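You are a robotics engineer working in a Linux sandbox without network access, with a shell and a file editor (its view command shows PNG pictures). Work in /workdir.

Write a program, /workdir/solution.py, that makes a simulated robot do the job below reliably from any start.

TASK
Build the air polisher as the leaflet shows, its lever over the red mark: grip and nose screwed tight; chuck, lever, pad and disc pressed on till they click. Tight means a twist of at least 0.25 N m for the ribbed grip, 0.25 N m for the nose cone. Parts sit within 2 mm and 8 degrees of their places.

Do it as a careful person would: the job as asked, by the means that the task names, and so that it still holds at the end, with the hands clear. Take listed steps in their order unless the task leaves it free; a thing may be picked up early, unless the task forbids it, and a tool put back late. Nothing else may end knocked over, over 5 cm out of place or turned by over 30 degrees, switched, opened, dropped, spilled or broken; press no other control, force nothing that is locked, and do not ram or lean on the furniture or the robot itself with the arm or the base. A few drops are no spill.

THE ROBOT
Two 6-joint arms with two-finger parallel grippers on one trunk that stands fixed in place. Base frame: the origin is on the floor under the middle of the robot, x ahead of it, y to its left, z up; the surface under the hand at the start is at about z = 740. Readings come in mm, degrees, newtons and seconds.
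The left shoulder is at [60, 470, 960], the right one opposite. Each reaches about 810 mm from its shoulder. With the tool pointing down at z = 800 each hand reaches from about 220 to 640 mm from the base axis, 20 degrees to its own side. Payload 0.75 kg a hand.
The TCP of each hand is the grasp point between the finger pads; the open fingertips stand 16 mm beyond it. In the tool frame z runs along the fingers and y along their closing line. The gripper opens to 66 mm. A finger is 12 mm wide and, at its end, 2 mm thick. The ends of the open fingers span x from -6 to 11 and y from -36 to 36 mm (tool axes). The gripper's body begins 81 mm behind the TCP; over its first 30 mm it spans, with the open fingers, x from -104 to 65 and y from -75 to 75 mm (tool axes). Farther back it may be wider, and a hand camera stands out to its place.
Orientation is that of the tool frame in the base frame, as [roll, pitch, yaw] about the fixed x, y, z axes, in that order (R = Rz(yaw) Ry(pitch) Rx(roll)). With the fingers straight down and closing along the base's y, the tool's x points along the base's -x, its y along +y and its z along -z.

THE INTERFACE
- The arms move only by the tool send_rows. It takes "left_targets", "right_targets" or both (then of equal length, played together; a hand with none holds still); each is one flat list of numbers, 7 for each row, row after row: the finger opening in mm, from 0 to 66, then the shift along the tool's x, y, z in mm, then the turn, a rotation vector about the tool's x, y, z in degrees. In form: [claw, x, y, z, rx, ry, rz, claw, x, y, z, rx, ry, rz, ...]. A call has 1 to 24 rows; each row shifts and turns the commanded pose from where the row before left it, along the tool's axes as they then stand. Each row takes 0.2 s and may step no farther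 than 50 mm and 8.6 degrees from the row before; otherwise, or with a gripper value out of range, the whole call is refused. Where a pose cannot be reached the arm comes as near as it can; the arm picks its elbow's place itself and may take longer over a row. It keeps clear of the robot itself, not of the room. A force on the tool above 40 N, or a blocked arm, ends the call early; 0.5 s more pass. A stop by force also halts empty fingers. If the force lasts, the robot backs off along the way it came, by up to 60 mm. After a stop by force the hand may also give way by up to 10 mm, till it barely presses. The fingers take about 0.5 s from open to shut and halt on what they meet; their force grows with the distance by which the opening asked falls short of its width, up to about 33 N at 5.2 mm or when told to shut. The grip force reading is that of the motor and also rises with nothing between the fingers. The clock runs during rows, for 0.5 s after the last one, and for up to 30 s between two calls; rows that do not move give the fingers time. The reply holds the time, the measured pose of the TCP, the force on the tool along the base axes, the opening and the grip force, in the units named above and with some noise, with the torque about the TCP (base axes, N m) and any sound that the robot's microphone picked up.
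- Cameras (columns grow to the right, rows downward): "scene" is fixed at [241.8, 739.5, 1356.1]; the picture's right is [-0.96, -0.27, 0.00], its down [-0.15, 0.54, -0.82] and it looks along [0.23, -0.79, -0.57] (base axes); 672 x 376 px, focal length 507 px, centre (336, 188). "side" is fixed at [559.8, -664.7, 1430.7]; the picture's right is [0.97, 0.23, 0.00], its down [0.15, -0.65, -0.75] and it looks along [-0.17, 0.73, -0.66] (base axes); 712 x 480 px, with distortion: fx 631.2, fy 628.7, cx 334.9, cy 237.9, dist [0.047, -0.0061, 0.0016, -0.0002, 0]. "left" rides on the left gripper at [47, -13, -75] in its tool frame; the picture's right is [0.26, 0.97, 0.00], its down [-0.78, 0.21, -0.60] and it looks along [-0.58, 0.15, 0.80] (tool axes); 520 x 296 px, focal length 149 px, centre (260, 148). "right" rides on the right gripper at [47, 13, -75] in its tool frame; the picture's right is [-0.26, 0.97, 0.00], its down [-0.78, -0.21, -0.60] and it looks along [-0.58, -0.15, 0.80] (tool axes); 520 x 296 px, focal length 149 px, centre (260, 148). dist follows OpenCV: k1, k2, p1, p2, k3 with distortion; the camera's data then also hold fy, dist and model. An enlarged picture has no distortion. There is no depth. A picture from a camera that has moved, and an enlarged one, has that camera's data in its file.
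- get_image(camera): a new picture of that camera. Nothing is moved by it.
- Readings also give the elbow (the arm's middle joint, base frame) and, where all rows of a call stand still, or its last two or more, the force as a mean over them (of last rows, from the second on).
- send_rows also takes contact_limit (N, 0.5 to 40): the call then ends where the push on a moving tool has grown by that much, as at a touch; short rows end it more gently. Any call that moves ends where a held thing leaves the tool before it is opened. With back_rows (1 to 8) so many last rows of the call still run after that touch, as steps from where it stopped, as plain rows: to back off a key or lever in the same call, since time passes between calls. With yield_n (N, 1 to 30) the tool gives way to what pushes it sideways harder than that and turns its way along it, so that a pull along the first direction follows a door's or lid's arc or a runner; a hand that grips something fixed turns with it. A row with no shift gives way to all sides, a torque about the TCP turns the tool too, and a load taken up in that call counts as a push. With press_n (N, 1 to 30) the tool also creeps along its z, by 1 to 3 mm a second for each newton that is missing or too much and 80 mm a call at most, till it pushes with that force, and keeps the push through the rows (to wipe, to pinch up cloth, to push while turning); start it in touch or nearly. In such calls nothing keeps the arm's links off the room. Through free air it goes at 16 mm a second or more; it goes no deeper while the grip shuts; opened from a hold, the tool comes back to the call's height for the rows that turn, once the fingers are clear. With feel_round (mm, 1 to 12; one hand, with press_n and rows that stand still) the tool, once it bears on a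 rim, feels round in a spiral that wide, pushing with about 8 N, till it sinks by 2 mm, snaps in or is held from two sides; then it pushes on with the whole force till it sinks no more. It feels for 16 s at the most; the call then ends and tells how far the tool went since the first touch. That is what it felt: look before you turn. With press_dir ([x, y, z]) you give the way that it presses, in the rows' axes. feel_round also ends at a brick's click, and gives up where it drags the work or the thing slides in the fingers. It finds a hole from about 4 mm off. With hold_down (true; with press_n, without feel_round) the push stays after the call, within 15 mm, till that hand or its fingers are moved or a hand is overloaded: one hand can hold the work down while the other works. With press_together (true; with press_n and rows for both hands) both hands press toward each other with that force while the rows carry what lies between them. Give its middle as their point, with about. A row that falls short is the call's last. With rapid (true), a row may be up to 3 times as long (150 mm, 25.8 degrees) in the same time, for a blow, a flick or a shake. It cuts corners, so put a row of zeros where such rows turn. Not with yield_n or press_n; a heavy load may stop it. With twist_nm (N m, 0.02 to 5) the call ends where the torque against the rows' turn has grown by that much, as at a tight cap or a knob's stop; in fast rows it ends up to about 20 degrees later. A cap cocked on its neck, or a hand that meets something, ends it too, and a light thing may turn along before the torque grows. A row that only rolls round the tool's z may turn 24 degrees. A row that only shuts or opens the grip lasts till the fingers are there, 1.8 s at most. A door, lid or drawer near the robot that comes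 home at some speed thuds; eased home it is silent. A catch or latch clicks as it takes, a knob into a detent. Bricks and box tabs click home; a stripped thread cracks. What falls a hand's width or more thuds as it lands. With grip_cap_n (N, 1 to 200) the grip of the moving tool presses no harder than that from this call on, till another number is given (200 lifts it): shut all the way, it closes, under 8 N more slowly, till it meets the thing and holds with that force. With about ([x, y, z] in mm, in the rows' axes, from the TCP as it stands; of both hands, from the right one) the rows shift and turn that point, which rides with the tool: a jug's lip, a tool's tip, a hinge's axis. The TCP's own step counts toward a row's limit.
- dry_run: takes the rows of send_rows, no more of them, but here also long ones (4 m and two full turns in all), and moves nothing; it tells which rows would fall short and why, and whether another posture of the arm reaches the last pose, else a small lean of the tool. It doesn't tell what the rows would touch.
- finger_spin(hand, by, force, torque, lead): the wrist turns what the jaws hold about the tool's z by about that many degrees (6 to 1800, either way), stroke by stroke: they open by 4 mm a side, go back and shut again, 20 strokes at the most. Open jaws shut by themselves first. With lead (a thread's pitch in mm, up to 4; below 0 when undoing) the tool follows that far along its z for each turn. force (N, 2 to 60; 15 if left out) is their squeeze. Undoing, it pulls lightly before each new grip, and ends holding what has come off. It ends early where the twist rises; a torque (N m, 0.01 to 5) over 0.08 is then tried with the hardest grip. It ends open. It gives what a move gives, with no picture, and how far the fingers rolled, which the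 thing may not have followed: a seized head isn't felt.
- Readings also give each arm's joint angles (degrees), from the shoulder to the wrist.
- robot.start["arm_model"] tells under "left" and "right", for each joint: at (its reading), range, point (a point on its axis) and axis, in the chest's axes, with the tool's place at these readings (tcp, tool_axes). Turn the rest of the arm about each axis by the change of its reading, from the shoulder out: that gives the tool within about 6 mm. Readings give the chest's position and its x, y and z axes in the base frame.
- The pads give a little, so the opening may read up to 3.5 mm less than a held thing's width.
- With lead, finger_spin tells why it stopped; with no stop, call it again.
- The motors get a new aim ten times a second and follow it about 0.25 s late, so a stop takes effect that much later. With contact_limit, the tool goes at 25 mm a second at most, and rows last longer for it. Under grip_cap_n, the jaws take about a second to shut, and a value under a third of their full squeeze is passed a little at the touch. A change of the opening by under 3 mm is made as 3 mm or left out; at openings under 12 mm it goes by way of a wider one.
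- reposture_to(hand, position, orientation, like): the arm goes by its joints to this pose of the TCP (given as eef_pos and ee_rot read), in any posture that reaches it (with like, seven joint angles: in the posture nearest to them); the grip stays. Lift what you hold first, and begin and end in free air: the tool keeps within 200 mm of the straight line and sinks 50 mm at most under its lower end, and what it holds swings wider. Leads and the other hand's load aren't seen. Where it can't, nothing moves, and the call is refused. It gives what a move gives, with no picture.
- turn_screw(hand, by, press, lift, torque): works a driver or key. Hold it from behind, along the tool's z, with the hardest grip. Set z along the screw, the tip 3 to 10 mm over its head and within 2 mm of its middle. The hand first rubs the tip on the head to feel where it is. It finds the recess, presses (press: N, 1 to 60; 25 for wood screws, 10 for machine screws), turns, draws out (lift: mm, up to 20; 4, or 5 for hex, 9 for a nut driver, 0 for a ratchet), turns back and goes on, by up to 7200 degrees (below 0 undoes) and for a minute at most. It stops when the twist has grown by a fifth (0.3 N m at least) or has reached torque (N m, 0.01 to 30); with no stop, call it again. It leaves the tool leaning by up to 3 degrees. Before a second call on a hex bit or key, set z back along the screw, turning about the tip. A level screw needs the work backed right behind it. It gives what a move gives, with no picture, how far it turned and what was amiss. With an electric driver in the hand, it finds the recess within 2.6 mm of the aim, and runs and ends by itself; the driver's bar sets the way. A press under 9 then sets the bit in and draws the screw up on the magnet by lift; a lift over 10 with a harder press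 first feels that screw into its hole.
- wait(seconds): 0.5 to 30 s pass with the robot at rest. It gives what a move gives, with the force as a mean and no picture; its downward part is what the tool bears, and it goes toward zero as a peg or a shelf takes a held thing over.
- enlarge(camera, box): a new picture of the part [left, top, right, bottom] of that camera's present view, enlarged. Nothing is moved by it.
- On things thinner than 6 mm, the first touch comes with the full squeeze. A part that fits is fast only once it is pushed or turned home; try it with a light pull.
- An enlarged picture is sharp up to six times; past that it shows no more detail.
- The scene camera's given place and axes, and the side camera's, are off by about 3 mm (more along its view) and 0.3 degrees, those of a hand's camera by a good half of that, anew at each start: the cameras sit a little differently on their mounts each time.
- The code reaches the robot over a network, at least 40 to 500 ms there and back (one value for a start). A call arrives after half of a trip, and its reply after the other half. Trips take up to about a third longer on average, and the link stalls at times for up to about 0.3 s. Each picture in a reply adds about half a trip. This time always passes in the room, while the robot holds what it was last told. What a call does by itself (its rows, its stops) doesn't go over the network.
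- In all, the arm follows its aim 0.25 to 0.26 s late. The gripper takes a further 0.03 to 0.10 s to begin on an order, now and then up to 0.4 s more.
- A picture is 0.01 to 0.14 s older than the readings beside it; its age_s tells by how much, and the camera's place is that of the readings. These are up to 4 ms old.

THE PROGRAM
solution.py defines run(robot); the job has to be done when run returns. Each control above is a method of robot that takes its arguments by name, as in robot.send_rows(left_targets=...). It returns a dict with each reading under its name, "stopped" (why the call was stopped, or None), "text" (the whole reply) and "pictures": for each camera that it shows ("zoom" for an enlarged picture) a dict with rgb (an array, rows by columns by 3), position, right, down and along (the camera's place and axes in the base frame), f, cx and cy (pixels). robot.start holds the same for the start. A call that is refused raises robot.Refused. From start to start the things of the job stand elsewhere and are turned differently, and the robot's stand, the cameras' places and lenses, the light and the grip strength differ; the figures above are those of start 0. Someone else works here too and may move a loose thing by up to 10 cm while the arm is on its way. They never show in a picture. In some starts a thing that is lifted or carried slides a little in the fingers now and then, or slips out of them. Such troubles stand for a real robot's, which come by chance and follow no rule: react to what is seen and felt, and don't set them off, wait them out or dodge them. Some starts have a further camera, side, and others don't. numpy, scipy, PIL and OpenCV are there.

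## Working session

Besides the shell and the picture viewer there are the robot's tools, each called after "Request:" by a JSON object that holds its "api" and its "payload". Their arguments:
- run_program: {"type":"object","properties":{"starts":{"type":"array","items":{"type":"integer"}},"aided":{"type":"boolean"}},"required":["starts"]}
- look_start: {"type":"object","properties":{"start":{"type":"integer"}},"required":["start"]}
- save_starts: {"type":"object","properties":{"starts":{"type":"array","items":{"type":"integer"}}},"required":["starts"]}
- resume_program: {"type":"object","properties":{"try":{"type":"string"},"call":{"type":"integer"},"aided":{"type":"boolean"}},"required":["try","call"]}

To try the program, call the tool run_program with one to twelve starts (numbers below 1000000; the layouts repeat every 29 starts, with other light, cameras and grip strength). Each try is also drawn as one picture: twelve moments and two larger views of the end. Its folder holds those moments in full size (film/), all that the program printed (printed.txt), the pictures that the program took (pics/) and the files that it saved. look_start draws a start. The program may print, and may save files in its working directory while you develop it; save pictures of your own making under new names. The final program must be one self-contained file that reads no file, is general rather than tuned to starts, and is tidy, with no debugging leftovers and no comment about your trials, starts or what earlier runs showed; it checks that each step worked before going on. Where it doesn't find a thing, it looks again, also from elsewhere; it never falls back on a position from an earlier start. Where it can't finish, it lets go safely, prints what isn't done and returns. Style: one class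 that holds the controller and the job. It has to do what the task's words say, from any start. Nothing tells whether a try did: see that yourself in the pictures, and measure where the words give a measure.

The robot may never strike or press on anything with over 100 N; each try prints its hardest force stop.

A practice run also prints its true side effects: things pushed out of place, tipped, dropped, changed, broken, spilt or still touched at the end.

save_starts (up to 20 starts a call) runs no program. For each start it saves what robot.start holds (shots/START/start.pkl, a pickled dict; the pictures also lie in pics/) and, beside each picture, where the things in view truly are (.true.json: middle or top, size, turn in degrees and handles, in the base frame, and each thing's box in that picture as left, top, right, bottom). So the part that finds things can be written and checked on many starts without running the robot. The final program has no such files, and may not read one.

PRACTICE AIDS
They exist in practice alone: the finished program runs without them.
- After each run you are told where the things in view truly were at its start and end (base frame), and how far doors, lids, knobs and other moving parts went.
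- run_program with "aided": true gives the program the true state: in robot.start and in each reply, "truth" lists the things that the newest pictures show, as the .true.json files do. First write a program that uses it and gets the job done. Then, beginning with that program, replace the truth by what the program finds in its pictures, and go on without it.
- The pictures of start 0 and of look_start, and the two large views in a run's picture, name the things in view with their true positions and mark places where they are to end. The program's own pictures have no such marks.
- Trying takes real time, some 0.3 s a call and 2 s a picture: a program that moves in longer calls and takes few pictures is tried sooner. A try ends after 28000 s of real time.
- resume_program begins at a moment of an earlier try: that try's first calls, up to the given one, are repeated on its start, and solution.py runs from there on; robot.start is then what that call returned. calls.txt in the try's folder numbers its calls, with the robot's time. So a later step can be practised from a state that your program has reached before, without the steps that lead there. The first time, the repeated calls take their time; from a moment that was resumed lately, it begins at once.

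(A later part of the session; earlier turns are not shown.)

```bash
cd /workdir; sed -n 850,1248p src/g_robot.py
```

```text
            raise RuntimeError(f"the {part.name} cannot be passed on")
        self.travel(giver, hold.place @ inverse(local))
        self.travel(taker, self.raised(taker, world(part) @ hold.grasp, top_of(part) + 24), top_of(part) + 24)
        self.loosen(part, self.slide(giver, (1, 0.2, 1), (0.5, 3, 0.5)))
        self.loosen(taker.tool, spread(3, 0.7))
        self.see_held(giver, self.both_look(giver, middle(part), 50 + size_of(part.form)))
        if difference(local @ hold.grasp, part.local @ hold.grasp, 6, 12) > 1:
            raise RuntimeError(f"the {part.name} has slid in the jaws")
        self.close_on(hold)
        self.rest(giver)
        self.take_up(hold)
        giver.held = None
        self.grip(giver, giver.hold.opening)
        self.glide(giver, world(giver.tool) @ pose((0, 0, -90)), pace=10)
        self.park(giver)
        return taker

    def put_down(self, arm):
        """Lays the held part on a free spot of the table, near the middle and turned anew."""
        part, points = arm.held, np.concatenate([skin_of(thing)[:, :2] for thing in self.known(arm.held)])
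        spots = [np.array([x, arm.side * y, TABLE + 10]) for x, y in product(range(240, 560, 20), range(0, 360, 20))]
        places = [pose(spot, leaning(self.bearing(arm, spot) + self.chance.uniform(-0.8, 0.8), 20 * DEG)) for spot in spots]
        place = max(places, key=lambda at: min(70, np.linalg.norm(points - at[:2, 3], axis=1).min())
                    - 5 * self.strain(arm, at) - abs(at[1, 3]) / 10)
        down = place[:3, 3] + UP * (self.floor_at(place[:3, 3]) + 1.5 - self.underside(arm, place))
        self.travel(arm, pose(down + UP * 10, place[:3, :3]))
        self.lower(arm, np.zeros(3), down)
        self.rest(arm)
        self.hand_over(part, None, LEVEL)
        arm.held, part.lost = None, True
        self.draw_back(arm)

    # ------------------------------------------------------------ putting a part in

    def observe(self, arm, point, span=60):
        """Looks with both hands at the assembly and at the part that one of them holds."""
        views = self.both_look(arm, point, span)
        if 0 < max([self.refit([view], self.stack(), view.camera.parent, spread(4, 1), 0.3) for view in views]) < SEEN:
            raise RuntimeError("the assembly is not to be seen")
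        if arm.held is not None:
            self.see_held(arm, views)
        return views

    def unsettle(self):
        """Allows for the play of the parts after they have been touched."""
        plays = {"pin": (0.8, 0.8, 0), "tail": (0.15, 0.15, 0.8), "rotor": (0.6, 0.6, 0.8)}
        for thing in self.stack(self.things["fixture"]):
            self.loosen(thing, spread((0.1, 0.1, 0.05), plays.get(thing.kind, (0.15, 0.15, 0.4))))

    def point_of(self, mate):
        return carry(world(self.things[mate[1]]), mate[2])

    def height_over(self, arm, mate):
        return carry(world(arm.held), mate[0]) - self.point_of(mate)

    def is_in(self, arm, mate):
        gap = self.height_over(arm, mate)
        return gap[2] < -1.6 and np.hypot(*gap[:2]) < 2.5 - 0.05 * gap[2]

    def over(self, arm, mate, shift):
        """The tool's pose in which the held part is upright, and off a mate by a shift."""
        grasp = inverse(arm.held.local)
        upright = self.upright(arm.hold, grasp)
        return shifted(upright, self.point_of(mate) + shift - carry(upright, mate[0])) @ grasp

    def approach(self, arm, plan):
        """Brings the held part upright over its first mate, from over the assembly or from beside it."""
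        mate, part, over = plan.mates[0], arm.held, partial(self.over, arm, plan.mates[0])
        clear = max(map(top_of, self.stack())) - self.point_of(mate)[2] if plan.aside is None else 0.0
        hover = over(UP * (clear + 22) + self.seat_of(plan)[:3, :3] @ (plan.aside or AXIS))
        moves = [partial(self.travel, arm, hover),
                 partial(self.watch_beside, self.other(arm), self.point_of(mate) + UP * clear / 3, 135, azimuth_of(hover))]
        for move in moves[::-1 if arm.side * world(arm.tool)[1, 3] > 50 else 1]:
            move()
        self.unsettle()
        self.loosen(part, self.slide(arm, (1.5, 0.2, 1.5), (0.5, 3, 0.5)))
        self.observe(arm, self.point_of(mate) + UP * (clear / 2 + 15), 125 + clear / 2)
        if difference(world(arm.tool), over(0), np.inf, 20) > 1:
            raise RuntimeError(f"the {part.name} has turned in the jaws")
        for _ in range(3):
            self.glide(arm, over(UP * (clear + 7)), pace=6)
            self.observe(arm, self.point_of(mate) + UP * (clear + 6), 70)
            if difference(world(arm.tool), over(0), np.inf, 1.3) < 1:
                break

    def enter(self, arm, mate):
        """Aligns the held part over a mate and dips it in; where it lands on the rim, lifts it and tries again."""
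        def own():
            return carry(arm.held.local, mate[0])

        if self.height_over(arm, mate)[2] > 12:
            self.lower(arm, own(), self.point_of(mate) + UP * 5, near=2.5)
            self.observe(arm, self.point_of(mate) + UP * 4, 60)
        for attempt in range(12):
            slant = self.slant(arm, own())
            hole = self.point_of(mate) + heading(2.4 * attempt) * 0.25 * np.sqrt(attempt)
            self.settle(arm, own(), hole + 2.6 * slant, 0.35, 1.2)
            owed = 0.0
            while owed < 4 and not self.is_in(arm, mate):
                self.steer(arm, own(), hole - 3.2 * slant, pace=1.3, free=False)
                owed += 1 if self.height_over(arm, mate)[2] > 0.9 else 2
            if self.is_in(arm, mate):
                self.unsettle()
                self.observe(arm, self.point_of(mate), 60)
                if self.is_in(arm, mate):
                    return
            self.settle(arm, own(), hole + 5 * slant, 3, 2.0, free=False)
            self.unsettle()
            self.observe(arm, self.point_of(mate) + UP * 3, 55)
            if difference(world(arm.tool), self.over(arm, mate, 0), np.inf, 3.5) > 1:
                self.glide(arm, self.over(arm, mate, UP * 5), pace=4, free=False)
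                self.observe(arm, self.point_of(mate) + UP * 3, 55)
        raise RuntimeError(f"the {arm.held.name} does not go onto the {mate[1]}")

    def insert(self, arm, plan):
        if self.is_in(arm, plan.mates[0]) and tilt_of(world(arm.held)) < 7 * DEG:
            self.watch_beside(self.other(arm), self.point_of(plan.mates[-1]), 135, azimuth_of(world(arm.tool)))
        else:
            self.approach(arm, plan)
        for mate in plan.mates:
            if not self.is_in(arm, mate):
                self.enter(arm, mate)
        origin = arm.held.local[:3, 3]
        self.lower(arm, origin, self.seat_of(plan)[:3, 3] + UP * plan.let_go)

    def release(self, arm, plan):
        """Opens the jaws, draws back, and tells whether the part has come to rest in its place."""
        part, seat = arm.held, self.seat_of(plan)
        self.rest(arm)
        left = world(part) @ pose(yaw=np.pi * (part.kind == "vane" and world(part)[:3, 0] @ seat[:3, 0] < 0))
        arm.held, part.lost = None, True
        self.hand_over(part, None, LEVEL, left)
        self.draw_back(arm)
        if np.linalg.norm((left - seat)[:2, 3]) > 8:
            return False
        fallen = pose((*left[:2, 3], seat[2, 3]), yaw=yaw_of(left))
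        self.unsettle()
        self.hand_over(part, self.things[plan.base], spread(0.1, 0.1), seat if part.kind == "vane" else fallen)
        part.lost = False
        views = self.both_look(arm, carry(fallen, (0, 0, part.form.skin[:, 2].max() - 10)), 80)
        for view in views:
            self.fit(view, self.stack(part))
        if part.kind == "vane" and self.is_sunk(plan, views):
            return True
        guesses = [between(fallen, left, share) for share in np.linspace(0, 1, int(max(0, left[2, 3] - seat[2, 3]) / 3) + 1)]
        if self.pick_guess(views, part, guesses, spread((0.6, 0.6, 1.0), (0.8, 0.8, 1.5)), seek=True).score < SEEN:
            part.lost = True
            self.hand_over(part, None, LEVEL, left)
        return not part.lost and self.is_seated(plan)

    def is_sunk(self, plan, views):
        """Whether a vane's red shows in its slot, and not over it, against the grey of the rotor."""
        def reds(view, *axes):
            return [redness(view, carry(self.seat_of(plan), point)) for point in product(*axes)]

        greys = np.array([min(reds(view, (3, 17), (-7, 7), [40])) for view in views])
        inside = [max(reds(view, (-2, 0, 2), (-0.7, 0.7), [39])) for view in views] - greys
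        over = [np.median(reds(view, (-2, 0, 2), [0], [45])) for view in views] - greys
        return inside.max() > 0.1 and over.min() < 0.05

    def is_seated(self, plan):
        off = inverse(self.seat_of(plan)) @ world(self.things[plan.name])
        proud = 2.0 if plan.pressed and not self.clicked else 0.0
        return (np.hypot(*off[:2, 3]) < 2.5 and -1.9 < off[2, 3] < 1.9 + proud and tilt_of(off) < 6 * DEG
                and (not plan.keyed or abs(yaw_of(off)) < 6 * DEG))

    # ------------------------------------------------------------ pressing

    def press(self, arm, point, limit):
        """Pushes straight down with a point of the tool, harder and harder, till something clicks."""
        start, pull = world(arm.tool), np.zeros(3)
        for force in [*range(6, 25, 6), 28, 31, 34]:
            gap = carry(start, point) - carry(world(arm.tool), point)
            if self.clicked or force > limit or gap[2] > 7 or np.linalg.norm(self.reply[arm.hand + "_wrist_force"]) > 36:
                break
            pull = pull + gap * (0.7, 0.7, 0)
            bend = self.slope(arm, point).T @ UP * -force / STIFFNESS
            angles = self.angles_for(arm, shifted(start, pull - UP * gap[2]))[0]
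            self.send(arm, ramp(arm.aim, self.aim_at(arm, angles + bend, np.clip(bend / (0.1 * DEG), -1, 1)), 4.0))
        self.rest(arm)

    def press_on_top(self, arm, plan):
        """Sets the fingertips on a part that stands in its place, and pushes it home."""
        part, (point, claw) = self.things[plan.name], plan.pressed
        axes = leaning(azimuth_of(world(arm.tool)), np.pi - tilt_of(world(arm.tool)))
        self.travel(arm, pose(carry(world(part), point) + UP * 14 - axes @ HEEL, axes))
        self.grip(arm, claw)
        self.observe(arm, carry(world(part), point), 80)
        top = carry(world(part), point)
        self.settle(arm, HEEL, top + 4 * self.slant(arm, HEEL), 0.6, 2.0)
        self.lower(arm, HEEL, top)
        self.press(arm, HEEL, 40)
        self.draw_back(arm)

    def snap(self, arm, plan):
        """Presses the held part home: in the jaws as far as their friction allows, then from above."""
        part = arm.held
        self.press(arm, part.local[:3, 3], 0 if plan.squeeze else 18)
        seated = self.release(arm, plan)
        for _ in range(3):
            if seated and not self.clicked:
                self.press_on_top(arm, plan)
                self.loosen(part, spread((0.5, 0.5, 1.0), 1.0))
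                self.unsettle()
                self.observe(arm, carry(world(part), plan.pressed[0]), 80)
                seated = self.is_seated(plan)
        return self.clicked

    # ------------------------------------------------------------ turning

    def swing(self, arm, centre, angle):
        """Turns the tool about an upright axis."""
        start, count = shifted(world(arm.tool), -centre), int(abs(angle) / (4 * DEG)) + 1
        self.trace(arm, [pose(centre, yaw=angle * (k + 1) / count) @ start for k in range(count)], free=False)

    def stroke_of(self, arm, plan, lean):
        """The azimuths between which the jaws can well be swung round a part in its seat."""
        centre = carry(self.seat_of(plan), plan.held_at)
        ends = []
        for way in (1, -1):
            azimuth = self.bearing(arm, centre)
            for _ in range(10):
                axes = leaning(azimuth + way * 5 * DEG, lean)
                if self.strain(arm, pose(centre - axes @ plan.spot, axes)) > 3:
                    break
                azimuth += way * 5 * DEG
            ends.append(azimuth)
        return ends

    def wind(self, arm, plan, azimuth, lean, lift, pace, **options):
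        """Swings the jaws round a part to an azimuth, lift mm higher than they would hold it in its seat."""
        start, centre = azimuth_of(world(arm.tool)), carry(self.seat_of(plan), plan.held_at + UP * lift)
        turns = [leaning(each, lean) for each in np.linspace(start, azimuth, int(abs(azimuth - start) / pace) + 2)[1:]]
        self.trace(arm, [pose(centre - axes @ plan.spot, axes) for axes in turns], **options)
        return start - azimuth_of(world(arm.tool))

    def twist_on(self, arm, plan):
        """The torque in N m that the hand reads about the axis of the assembly."""
        lever = (world(arm.tool)[:3, 3] - self.seat_of(plan)[:3, 3]) / 1000
        return self.reply[arm.hand + "_moment"][2] + np.cross(lever, self.reply[arm.hand + "_wrist_force"])[2]

    def lift_of(self, plan):
        return (inverse(self.seat_of(plan)) @ world(self.things[plan.name]))[2, 3]

    def see_lift(self, arm, plan):
        """Looks how high a part stands that is being screwed on; it may have dropped onto its thread."""
        part = self.things[plan.name]
        self.unsettle()
        views = self.both_look(arm, carry(world(part), plan.held_at - UP * 10), 110)
        guesses = [shifted(world(part), -UP * drop) for drop in np.arange(0, max(self.lift_of(plan) - 2, 1), 3)]
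        for view in views:
            self.fit(view, self.stack(part if len(guesses) > 1 else None))
        if len(guesses) > 1 and self.pick_guess(views, part, guesses, spread((0.4, 0.4, 1.2), 0.6), seek=True).score < SEEN:
            raise RuntimeError(f"the {plan.name} is not to be seen")
        return self.lift_of(plan)

    def screw(self, arm, plan):
        """Screws the held part down, stroke by stroke, till the twist has twice grown well past what is asked."""
        part, lean = arm.held, np.pi - tilt_of(world(arm.tool))
        first, last = self.stroke_of(arm, plan, lean)
        self.watch_beside(self.other(arm), carry(self.seat_of(plan), plan.held_at), 175, last)
        lift, twists, stalls = self.lift_of(plan), [], 0
        for stroke in range(int(2400 * DEG / max(first - last, 20 * DEG))):
            azimuth, tight = azimuth_of(world(arm.tool)), False
            while azimuth > last and not tight:
                azimuth = max(last, azimuth - max(8 * DEG, (lift - 0.6) * np.pi / PITCH))
                turned = self.wind(arm, plan, azimuth, lean, lift - 1, 5 * DEG, free=False)
                twists.append(self.twist_on(arm, plan))
                tight = twists[-1] > np.median(twists[:6]) + TWIST
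                lift = max(0.0, lift - PITCH * turned / (2 * np.pi))
            stalls = stalls + 1 if tight else 0
            self.rest(arm)
            self.grip(arm, OPEN)
            arm.held = None
            self.hand_over(part, self.things[plan.base], spread((0.3, 0.3, 0.6), 0.4), shifted(self.seat_of(plan), UP * lift))
            if stalls < 2:
                self.wind(arm, plan, (first + last) / 2 + 20 * DEG if stalls else first, lean, lift, 7 * DEG)
            if stalls or stroke % 3 == 0 or lift > 5.5:
                lift = self.see_lift(arm, plan)
            if stalls == 2:
                self.draw_back(arm)
                return self.is_seated(plan)
            self.settle(arm, plan.spot, carry(self.seat_of(plan), plan.held_at + UP * lift), 1.5, 1.5, tries=4)
            self.grip(arm, 0.0)
            if not self.grips(arm.hold):
                raise RuntimeError(f"the {plan.name} is not in the jaws")
        raise RuntimeError(f"the {plan.name} does not get tight")

    def see_rotor(self, arm):
        """Finds how the rotor is turned, from its slots; it is taken to be within an eighth of a turn of what is known."""
        rotor = self.things["rotor"]
        self.unsettle()
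        views = self.both_look(arm, carry(world(rotor), (0, 0, 44)), 60)
        for view in views:
            self.fit(view, [thing for thing in self.stack() if not among(rotor, lineage(thing))])
        centre, yaw = self.seat_of(STEPS["rotor"])[:3, 3], yaw_of(world(rotor))
        guesses = [pose(centre, yaw=yaw + angle * DEG) for angle in range(-40, 41, 10)]
        if self.pick_guess(views, rotor, guesses, spread(0.3, (0.7, 0.7, 5))).score < SEEN:
            raise RuntimeError("the rotor is not to be seen")

    def turn_rotor(self, plan):
        """Turns the rotor by its shaft, with a light grip, till a vane's slot is on the lever's side."""
        rotor, tail, arm = self.things["rotor"], self.things["tail"], self.arms["right"]
        by_shaft = step("rotor", 8, PAD, (0, 0, 76), "tail", (0, 0, 39), [], squeeze=10)
        if len(self.standing_on(rotor)) == 1:
            for each in self.arms.values():
                self.watch(each, carry(world(rotor), (0, 0, 55)), 110)
            self.see_rotor(arm)
            yaw = yaw_of(rotor.local)
            self.hand_over(rotor, tail, spread(0.2, (0.4, 0.4, 1)), world(rotor) @ pose(yaw=wrap(yaw, np.pi / 2) - yaw))
        for _ in range(7):
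            angle, top = wrap(-yaw_of(rotor.local @ plan.seat)), carry(world(rotor), by_shaft.held_at)
            if abs(angle) < (4 if plan.name == "vane 4" else 10) * DEG:
                self.watch(arm, carry(world(rotor), (0, 0, 40)))
                return True
            angle /= np.ceil(abs(angle) / (55 * DEG))
            axes = leaning(self.bearing(arm, top) - angle / 2, 32 * DEG)
            hold = hold_of(by_shaft, world(rotor)[:3, :3].T @ axes, arm=arm)
            self.watch(self.other(arm), carry(world(rotor), (0, 0, 50)), 150)
            arm.claw = hold.opening
            if np.linalg.norm(carry(world(arm.tool), hold.spot) - top) > 10:
                self.travel(arm, shifted(world(rotor) @ hold.grasp, UP * 30))
            self.close_on(hold)
            gripped = azimuth_of(world(arm.tool))
            self.swing(arm, top, angle)
            self.rest(arm)
            rotor.local = rotor.local @ pose(yaw=azimuth_of(world(arm.tool)) - gripped)
            self.grip(arm, hold.opening)
            self.see_rotor(arm)
        return False

    # ------------------------------------------------------------ the job

    def holder(self):
        return next((arm for arm in self.arms.values() if arm.held is not None), None)

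    def mount(self, plan):
        """One go at a part, from wherever an earlier go has left it. Tells whether it is done."""
        arm = self.holder()
        if arm is not None and not self.grips(arm.hold) and self.release(arm, plan) and not (plan.screwed or plan.pressed):
            return True
        arm = self.holder() or self.fetch(plan)
        if arm.hold.passing or self.seat_strain(arm.hold, inverse(arm.held.local)) == np.inf:
            arm = self.pass_on(arm)
        self.insert(arm, plan)
        return (self.screw if plan.screwed else self.snap if plan.pressed else self.release)(arm, plan)

    def recover(self):
        """After a trouble: eases both arms, takes empty hands off what they were at, and gives up a hold that does not serve."""
        for arm in self.arms.values():
            self.forget_lags(arm)
            self.rest(arm)
        for arm in self.arms.values():
            if arm.held is None and arm.claw < OPEN:
                self.draw_back(arm)
            elif arm.held is not None and self.grips(arm.hold):
                arm.hold.troubles += 1
                if arm.hold.troubles > 2:
                    self.put_down(arm)

    def persist(self, name, action):
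        """Tries a step till it has worked."""
        troubled, self.clicked, self.tried = False, False, []
        for _ in range(TRIES):
            try:
                if troubled:
                    self.recover()
                troubled = False
                if action():
                    return True
            except (RuntimeError, ValueError) as trouble:
                print(f"{name}: {trouble}; trying again")
                troubled = True
        return False

    def stages(self):
        yield "finding the parts", self.survey
        for name, plan in STEPS.items():
            if plan.base == "rotor":
                yield f"turning the slot for {name}", partial(self.turn_rotor, plan)
            yield name, partial(self.mount, plan)

    def withdraw(self):
        """Lays down what is still held and takes both hands clear."""
        if self.holder() is not None:
            self.put_down(self.holder())
        for arm in self.arms.values():
            self.park(arm)
        return True

    def build(self):
        undone = [name for name, _ in dropwhile(lambda stage: self.persist(*stage), self.stages())]
        if not self.persist("taking the hands clear", self.withdraw):
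            undone.append("taking the hands clear")
        print("Not done: " + ", ".join(undone) if undone else "The polisher is built.")


def run(robot):
    Polisher(robot).build()
```

```bash
cd /workdir; cat src/e_chain.py src/f_plan.py; sed -n 1,115p src/c_parts.py
```

```text
# ---------------------------------------------------------------- arm kinematics

JOINTS = [0, 1, 3, 4, 5, 6]
WRIST = (0, 0, -200)
REACH = 598.0


def chain_of(start, hand):
    """The arm's joint axes in the base frame, at the angles that its model gives."""
    model, chest = start["arm_model"][hand], pose(start["chest position"], square(np.transpose(start["chest axes"])))
    return SimpleNamespace(
        angles=np.array(model["at"])[JOINTS] * DEG, limits=np.array(model["range"])[JOINTS] * DEG,
        points=carry(chest, np.array(model["point"])[JOINTS]), axes=unit(np.array(model["axis"])[JOINTS] @ chest[:3, :3].T),
        tool=chest @ pose(model["tcp"], square(np.transpose(model["tool_axes"]))))


def forward(chain, angles):
    """The tool's pose, and the twist along its own axes for a turn of each joint."""
    place, axes, points = np.eye(4), [], []
    for axis, point, change in zip(chain.axes, chain.points, angles - chain.angles):
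        axes.append(place[:3, :3] @ axis)
        points.append(carry(place, point))
        rotation = turn(axis * change)
        place = place @ pose(point - rotation @ point, rotation)
    place = place @ chain.tool
    shifts = np.cross(axes, place[:3, 3] - np.array(points))
    return place, np.vstack([(shifts @ place[:3, :3]).T, (np.array(axes) @ place[:3, :3]).T])


def backward(chain, target, angles):
    """Joint angles for a pose, from nearby ones, and by how many mm they miss it."""
    scale = np.array([1, 1, 1, 200, 200, 200])
    for _ in range(40):
        place, jacobian = forward(chain, angles)
        gap, slope = twist_between(place, target) * scale, jacobian * scale[:, None]
        if np.linalg.norm(gap) < 0.005:
            break
        change = np.linalg.solve(slope.T @ slope + 4 * np.eye(6), slope.T @ gap)
        angles = angles + change * min(1, 0.4 / np.abs(change).max())
    return angles, np.linalg.norm(gap)


# ---------------------------------------------------------------- the steps of the leaflet

OPEN = 66.0
ROOMS = (20, 9)
TIP = np.array([3.5, 0, 12.5])
PAD = np.array([2.5, 0, 7.0])
HEEL = np.array([7.2, 0, 16.0])
AXIS, PIN_HOLE = (0, 0, 0), (20, 0, 0)
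PIN_TOP, SHAFT_TOP = ("pin", (0, 0, 70)), ("rotor", (0, 0, 91))


def step(name, width, spot, held_at, base, seat, mates, **options):
    """One part's way into the polisher.

    The jaws take it by width, with their spot at its point held_at. It ends at seat on the part base.
    On the way each mate, (its point, another part, that part's point), has to meet. The options:
    keyed     its turn matters
    flat      the jaws have to close along its y
    higher    other points to hold it at, where the hand lacks room
    spare     height and width (along its x) of a hold from which it can be passed to the other hand
    squeeze   the cap on the grip of a soft part
    aside     from where it comes down beside the assembly
    let_go    how high over its seat it is released
    screwed   it has to be turned till tight
    pressed   it has to click: where the fingertips push on it, and how far apart
    """
    usual = dict(keyed=False, flat=False, higher=[], spare=(held_at[2], width), squeeze=None, aside=None, let_go=0.7,
                 screwed=False, pressed=None)
    return SimpleNamespace(name=name, width=width, spot=spot, held_at=np.array(held_at, float), base=base,
                           seat=seat if np.ndim(seat) == 2 else pose(seat), mates=mates, **{**usual, **options})


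def vane_step(index):
    slot = pose(yaw=index * np.pi / 2)
    return step(f"vane {index + 1}", 3, TIP, (-3.4, 0, 36), "rotor", slot @ pose((-10.2, 0, 0)),
                [(AXIS, "rotor", carry(slot, (-11.5, 0, 40)))],
                keyed=True, flat=True, spare=(10, 9.2), aside=(-10, 0, 0), let_go=13)


STEPS = {each.name: each for each in [
    step("tail", 47.8, TIP, (0, 0, 23), "fixture", (0, 0, 32), [((0, 0, -22), "fixture", (0, 0, 28))],
         keyed=True, spare=(7, 55.8)),
    step("lower bearing", 22, TIP, (0, 0, 10), "tail", (0, 0, 27), [(AXIS, "tail", (0, 0, 31))], spare=(4, 22)),
    step("ring", 56.4, TIP, (0, 0, 6.6), "tail", (0, 0, 15), [(AXIS, "tail", (0, 0, 31))]),
    step("pin", 5, PAD, (0, 0, 48), "tail", (20, 0, 17), [(AXIS, "tail", (20, 0, 31))], higher=[(0, 0, 60)], spare=(18, 5)),
    step("lower plate", 47.8, TIP, (0, 0, 6.6), "tail", (0, 0, 31),
         [(PIN_HOLE, *PIN_TOP), (AXIS, "lower bearing", (0, 0, 12))], keyed=True),
    step("rotor", 8, PAD, (0, 0, 66), "tail", (0, 0, 39), [((0, 0, -11), "lower bearing", (0, 0, 12))], spare=(22, 29.8)),
    step("cylinder", 47.8, PAD, (0, 0, 30), "tail", (0, 0, 39), [(PIN_HOLE, *PIN_TOP), ((-0.7, 0, 0), "rotor", (0, 0, 40))],
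         keyed=True, spare=(13, 47.8)),
    *map(vane_step, range(4)),
    step("upper plate", 47.8, TIP, (0, 0, 6.6), "tail", (0, 0, 79), [(PIN_HOLE, *PIN_TOP)], keyed=True),
    step("upper bearing", 22, TIP, (0, 0, 10), "tail", (0, 0, 79), [(AXIS, *SHAFT_TOP), (AXIS, "upper plate", (0, 0, 8))],
         spare=(4, 22), let_go=4),
    step("spacer", 16, TIP, (0, 0, 11), "tail", (0, 0, 91), [(AXIS, *SHAFT_TOP)], spare=(4, 16), let_go=2),
    step("grip", 56.4, PAD, (0, 0, 65), "tail", (0, 0, 23), [(AXIS, "upper plate", (0, 0, 8))],
         spare=(30, 56.4), let_go=4.5, screwed=True),
    step("nose", 56.4, TIP, (0, 0, 19), "tail", (0, 0, 88), [((0, 0, 5), "spacer", (0, 0, 16)), (AXIS, "grip", (0, 0, 76))],
         spare=(16, 56.4), let_go=4.5, screwed=True),
    step("lever", 12, PAD, (-3, 0, 35), "fixture", (-36, 0, 47), [((0, 0, -12), "tail", (-36, 0, 15))],
         keyed=True, flat=True, higher=[(-5.2, 0, 48), (-7.5, 0, 61)], spare=(8, 4), aside=(-10, 0, 0), let_go=1.2,
         pressed=((-8.8, 0, 68.7), 4)),
    step("chuck", 19.8, PAD, (0, 0, 22), "tail", (0, 0, 119), [(AXIS, *SHAFT_TOP)],
         spare=(6, 18), let_go=1.2, pressed=((0, 0, 27), 11)),
    step("pad", 46, TIP, (0, 0, 17), "chuck", (0, 0, 27), [((0, 0, -12), "chuck", (0, 0, 27))],
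         spare=(4, 16), squeeze=5, let_go=1.2, pressed=((0, 0, 20), 16)),
    step("disc", 50.8, TIP, (0, 0, 6), "pad", (0, 0, 20), [((0, 0, -5), "pad", (0, 0, 20))],
         spare=(4, 50.8), let_go=1.2, pressed=((0, 0, 8), 16)),
]}


def hold_of(plan, axes, **changes):
    """A step with a way to hold its part: grasp is the tool's pose in the part's frame, room how far the jaws open past it."""
    hold = SimpleNamespace(**{"passing": False, "askew": False, "troubles": 0, "cost": 0.0, "room": 20, **vars(plan), **changes})
    hold.grasp, hold.opening = pose(hold.held_at - axes @ hold.spot, axes), min(OPEN, hold.width + hold.room)
    return hold


def usual_holds(plan, arm):
    """The holds from which a part can be put in."""
    azimuths = np.array((0, 180)[:1 + plan.name.startswith("vane")] if plan.flat else range(0, 360, 10)) * DEG
    return [hold_of(plan, leaning(azimuth, lean * DEG), arm=arm, held_at=np.multiply(point, (np.cos(azimuth), 1, 1)),
                    room=room, cost=((lean - 30) / 15) ** 2 + 2 * rank + 6 * (room < 20))
            for azimuth, lean, (rank, point), room in product(azimuths, range(20, 46, 5), enumerate([plan.held_at, *plan.higher]), ROOMS)]


def spare_holds(plan, arm, place):
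    """Holds from any side, for a part at a pose; the other hand has to take it from them."""
    azimuths = np.arange(0, 360, 15) * DEG + (0 if plan.flat else np.arctan2(place[2, 1], place[2, 0]))
    return [hold_of(plan, leaning(azimuth, lean * DEG) @ turn(UP * roll), arm=arm, passing=True, spot=spot, room=room,
                    held_at=np.array(point, float), width=plan.width if plan.flat and abs(np.sin(azimuth)) < 0.5 else plan.spare[1],
                    cost=2 * (spot is TIP) + 3 * (room < 20) + 8 * plan.flat * abs(np.sin(2 * azimuth)) + 30 * (rank > 0))
            for azimuth, lean, roll, spot, room in product(azimuths, range(15, 180, 15), (0, np.pi), (PAD, TIP), ROOMS)
            for rank, point in enumerate([UP * plan.spare[0], *plan.higher]) if not plan.flat or abs(np.sin(2 * azimuth)) < 0.6]


def askew_holds(plan, arm, place):
    """Pinches that are not square to a part at a pose, and only turn it into line with the jaws."""
    turns = [place[:3, :3].T @ leaning(azimuth * DEG, lean * DEG) for azimuth, lean in product(range(-100, 101, 10), range(15, 51, 7))]
    return [hold_of(plan, axes, arm=arm, askew=True, spot=TIP, room=room, held_at=np.array(point, float), width=plan.spare[1],
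                    cost=30 * axes[2, 1] ** 2 + 3 * (room < 40))
            for axes, room, point in product(turns, (25, 40), [UP * plan.spare[0], plan.held_at, *plan.higher])]


def cheapest(holds, surcharge):
    """The hold whose cost and surcharge are least together; None where all are infinite."""
    best, least = None, np.inf
    for hold in sorted(holds, key=lambda hold: hold.cost):
        if hold.cost < least and (total := hold.cost + surcharge(hold)) < least:
            best, least = hold, total
    return best and SimpleNamespace(**{**vars(best), "cost": least})


# ---------------------------------------------------------------- the kit

TABLE = 740.0
BOARD_TOP = 16.0


def upper(level):
    return lambda start, end: max(start[2], end[2]) > level


def rotor_slots():
    lines = []
    for quarter in range(4):
        place = pose(yaw=quarter * np.pi / 2)
        slot = carry(place, [(14.6, -1.8, 0), (5.8, -1.8, 0), (5.8, 1.8, 0), (14.6, 1.8, 0)])[:, :2]
        lines.append(mark(list(slot), 40, closed=False))
        lines.append(piece([segment(*carry(place, [(14.9, y, 1), (14.9, y, 38.5)]), place[:3, 0]) for y in (-1.8, 1.8)]))
    return lines


def lever_bar(low, high, shift_low, shift_high, half, thick):
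    return block([(shift + x, y, z) for shift, z in ((shift_low, low), (shift_high, high))
                  for x in (-thick, thick) for y in (-half, half)], lambda start, end: start[2] != end[2] or start[2] > 50)


def finger_edges(side):
    lines = [((7.2, 0, 16), (-0.7, -0.05, 15.65)), ((-2.5, 0.15, 13.4), (-22.9, 5.9, -43.6)),
             ((0.7, 2.2, -4.5), (-15.5, 6.65, -49.9)), ((8.3, 2.95, 14.5), (15.7, 19.1, -22.7))]
    return shape(piece([segment(*(np.array(line) * (1, side, 1)), UP) for line in lines]))


def finger_body(side):
    """A little more than the finger hides: its blade, and its knuckle with the carriage."""
    blade = [(x, y, 16.8) for x in (-2.5, 9) for y in (-0.6, 2.9)] + [(20.4, 4.8, -39), (20, 27.2, -39)]
    blade += [(x, y, -58) for x in (-30, 20) for y in (6.5, 28)]
    knuckle = [(x, y, z) for x, z in ((19, -39), (24.5, -47), (24.5, -58), (24, -81), (-25, -81), (-25, -58)) for y in (6, 28.5)]
    return shape(*[block(np.array(corners) * (1, side, 1)) for corners in (blade, knuckle)])


FINGER = finger_body(1)
HAND = shape(prism(rectangle(-33, 33, -75, 75), -100, -74), prism(rectangle(-34, 32, -33, 33), -225, -100),
             prism(rectangle(-104, -30, -27, 27), -138, -96), prism(rectangle(30, 63, -27, 27), -98, -68))
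LATTICE = np.mgrid[-100:65:12, -72:75:12, -220:-68:12].reshape(3, -1).T
HAND_POINTS = np.concatenate([HAND.skin[::2], LATTICE[gaps_to(HAND, LATTICE) < 0]])
CORNERS = np.array([(x, y, 16.0) for x in (-0.7, 7.2) for y in (-0.5, 0.5)])
BOLTS = [(x, y) for x in (-33, 33) for y in (-39, 39)]
SHAPES = {
    "board": shape(prism(rectangle(-105, 105, -100, 100), -BOARD_TOP, 0)),
    "stand": shape(lathe([(6, 0), (11, 0), (11, 12), (6, 12)])),
    "fixture": shape(
        prism(rectangle(-44, 44, -50, 50), 0, 7.7, seen=upper(1)),
        lathe([(0, 8), (27, 8), (27, 27.1), (26, 28), (0, 28)], plain=(3,)),
        mark(hexagon(24.6, start=np.pi / 6), 28), mark([(-29, 0), (-42, -9), (-42, 9)], 8),
        *[prism(hexagon(8.0, bolt, np.pi / 6), 9, 13, seen=upper(10)) for bolt in BOLTS]),
    "tail": shape(
        lathe([(0, 0), (27.9, 0), (27.9, 14.8), (23.9, 15), (23.9, 30.2), (23.1, 31.2), (11.2, 31), (11.2, 27.2), (0, 27.2)], plain=(3, 4)),
        prism(hexagon(24.0, start=np.pi / 6), -22, 0),
        prism(rectangle(-42.8, -26, -8.9, 8.9), 0, 14.9), mark(rectangle(-38.5, -33.5, -5, 5), 15), hole(2.5, 31.1, (20, 0))),
    "ring": shape(lathe([(24.5, 0), (28.2, 0), (28.2, 8), (24.5, 7.8)])),
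    "pin": shape(lathe([(0, 0), (1.5, 0), (2.5, 1), (2.5, 69), (1.5, 70), (0, 70)], plain=(1, 2, 3))),
    "bearing": shape(lathe([(4.2, 0), (11, 0), (11, 11.2), (10.2, 12), (4.8, 12), (4.2, 11.3)], plain=(3, 4)),
                     hole(9.2, 12, (0, 0)), hole(6.3, 12, (0, 0))),
    "plate": shape(lathe([(11.5, 0), (23.9, 0), (23.9, 7.7), (11.5, 7.6)]), hole(2.7, 8, (20, 0))),
    "rotor": shape(lathe([(0, -11), (3, -11), (4, -10), (4, 0), (14.9, 0), (14.9, 39.6), (4, 40), (4, 89.5), (2.8, 91), (0, 91)],
                         plain=(1, 2, 3, 7)), *rotor_slots()),
    "cylinder": shape(lathe([(17, 0), (23.9, 0), (23.9, 40), (17, 40)], plain=(0, 3)),
                      hole(18.5, 40, (-1.5, 0)), hole(2.7, 40, (20, 0)), hole(18.5, 0, (-1.5, 0), -1), hole(2.7, 0, (20, 0), -1)),
    "vane": shape(prism(rectangle(-4.6, 4.6, -1.5, 1.5), 0, 39)),
    "spacer": shape(lathe([(4.3, 0), (8, 0), (8, 15.7), (4.3, 15.7)])),
    "grip": shape(lathe([(25.2, 0), (28.2, 0), (28.1, 76), (25.4, 76.1)])),
    "nose": shape(lathe([(12, 0), (24.2, 0), (24.2, 11.2), (28.3, 11.2), (28.3, 21.5), (14, 30.1), (8.7, 30.1), (8.7, 5), (12, 5)],
                        plain=(2, 7, 8), unseen=(4,))),
    "lever": shape(lever_bar(-12, 0, 0, 0, 4.5, 2), lever_bar(0, 18, 0, 0, 6, 2), lever_bar(18, 68.7, 0, -8.8, 6, 2)),
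    "chuck": shape(lathe([(4.2, 0), (9, 0), (9, 16), (9.9, 16), (9.9, 27), (3.2, 27)], plain=(2,))),
    "pad": shape(lathe([(0, -12), (2.3, -12), (3, -11.3), (3, 0), (8, 0), (8, 10), (23, 15), (23, 20), (5.8, 20), (5.8, 15), (0, 15)],
                       plain=(2, 9), unseen=(5,))),
    "disc": shape(lathe([(0, -5), (4.9, -5), (5.6, -4.3), (5.6, 0), (24.5, 0), (25.4, 0.8), (25.4, 6.4), (23.9, 8), (0, 8)],
                        plain=(2, 3, 4, 7))),
}

EVEN = ("ring", "pin", "bearing", "plate", "cylinder", "vane", "spacer", "grip")

# Where the parts stand on their boards: shape, x, y, z of the shape's origin, and turn in degrees.
BOARDS = {
    "left": {
        "pin": ("pin", 77, -70, -12, 0), "rotor": ("rotor", 73, -12, 0, 0), "cylinder": ("cylinder", 75, 62, 0, 0),
        "lower bearing": ("bearing", -77, -12, 0, 0), "upper bearing": ("bearing", -23, -12, 0, 0),
        "spacer": ("spacer", 23, -12, 0, 0),
        "lower plate": ("plate", -75, 62, 0, 0), "upper plate": ("plate", -1, 62, 0, 0),
        **{f"vane {k + 1}": ("vane", -77 + 36 * k, -70.5, -11, -90) for k in range(4)},
    },
    "right": {
        "tail": ("tail", -62.7, 65, 11, 0), "ring": ("ring", -75, -75, 0, 0), "grip": ("grip", 77, -71, 0, 0),
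        "nose": ("nose", 13, 25, 0, 0), "chuck": ("chuck", -67, -6, 0, 0), "disc": ("disc", 0, -69, 12, 0),
        "pad": ("pad", 77, 13, 0, 0), "lever": ("lever", 79, 77, 1, 0), "stand": ("stand", 0, -69, 0, 0),
    },
}


def hand_points(opening):
    finger = FINGER.skin + (0, opening / 2, 0)
    return np.concatenate([HAND_POINTS, finger, finger * (1, -1, 1)])


def hand_gap(points, opening):
    """How near points (in the tool frame) come to the hand."""
    points = np.column_stack([points[:, 0], abs(points[:, 1]), points[:, 2]])
    return min(gaps_to(HAND, points).min(), gaps_to(FINGER, points - (0, opening / 2, 0)).min())


def clearance(place, opening, points):
    """How near points come to the hand while it comes down to a pose."""
    return hand_gap(carry(inverse(place), (points - UP * np.arange(0, 100, 8)[:, None, None]).reshape(-1, 3)), opening)
```

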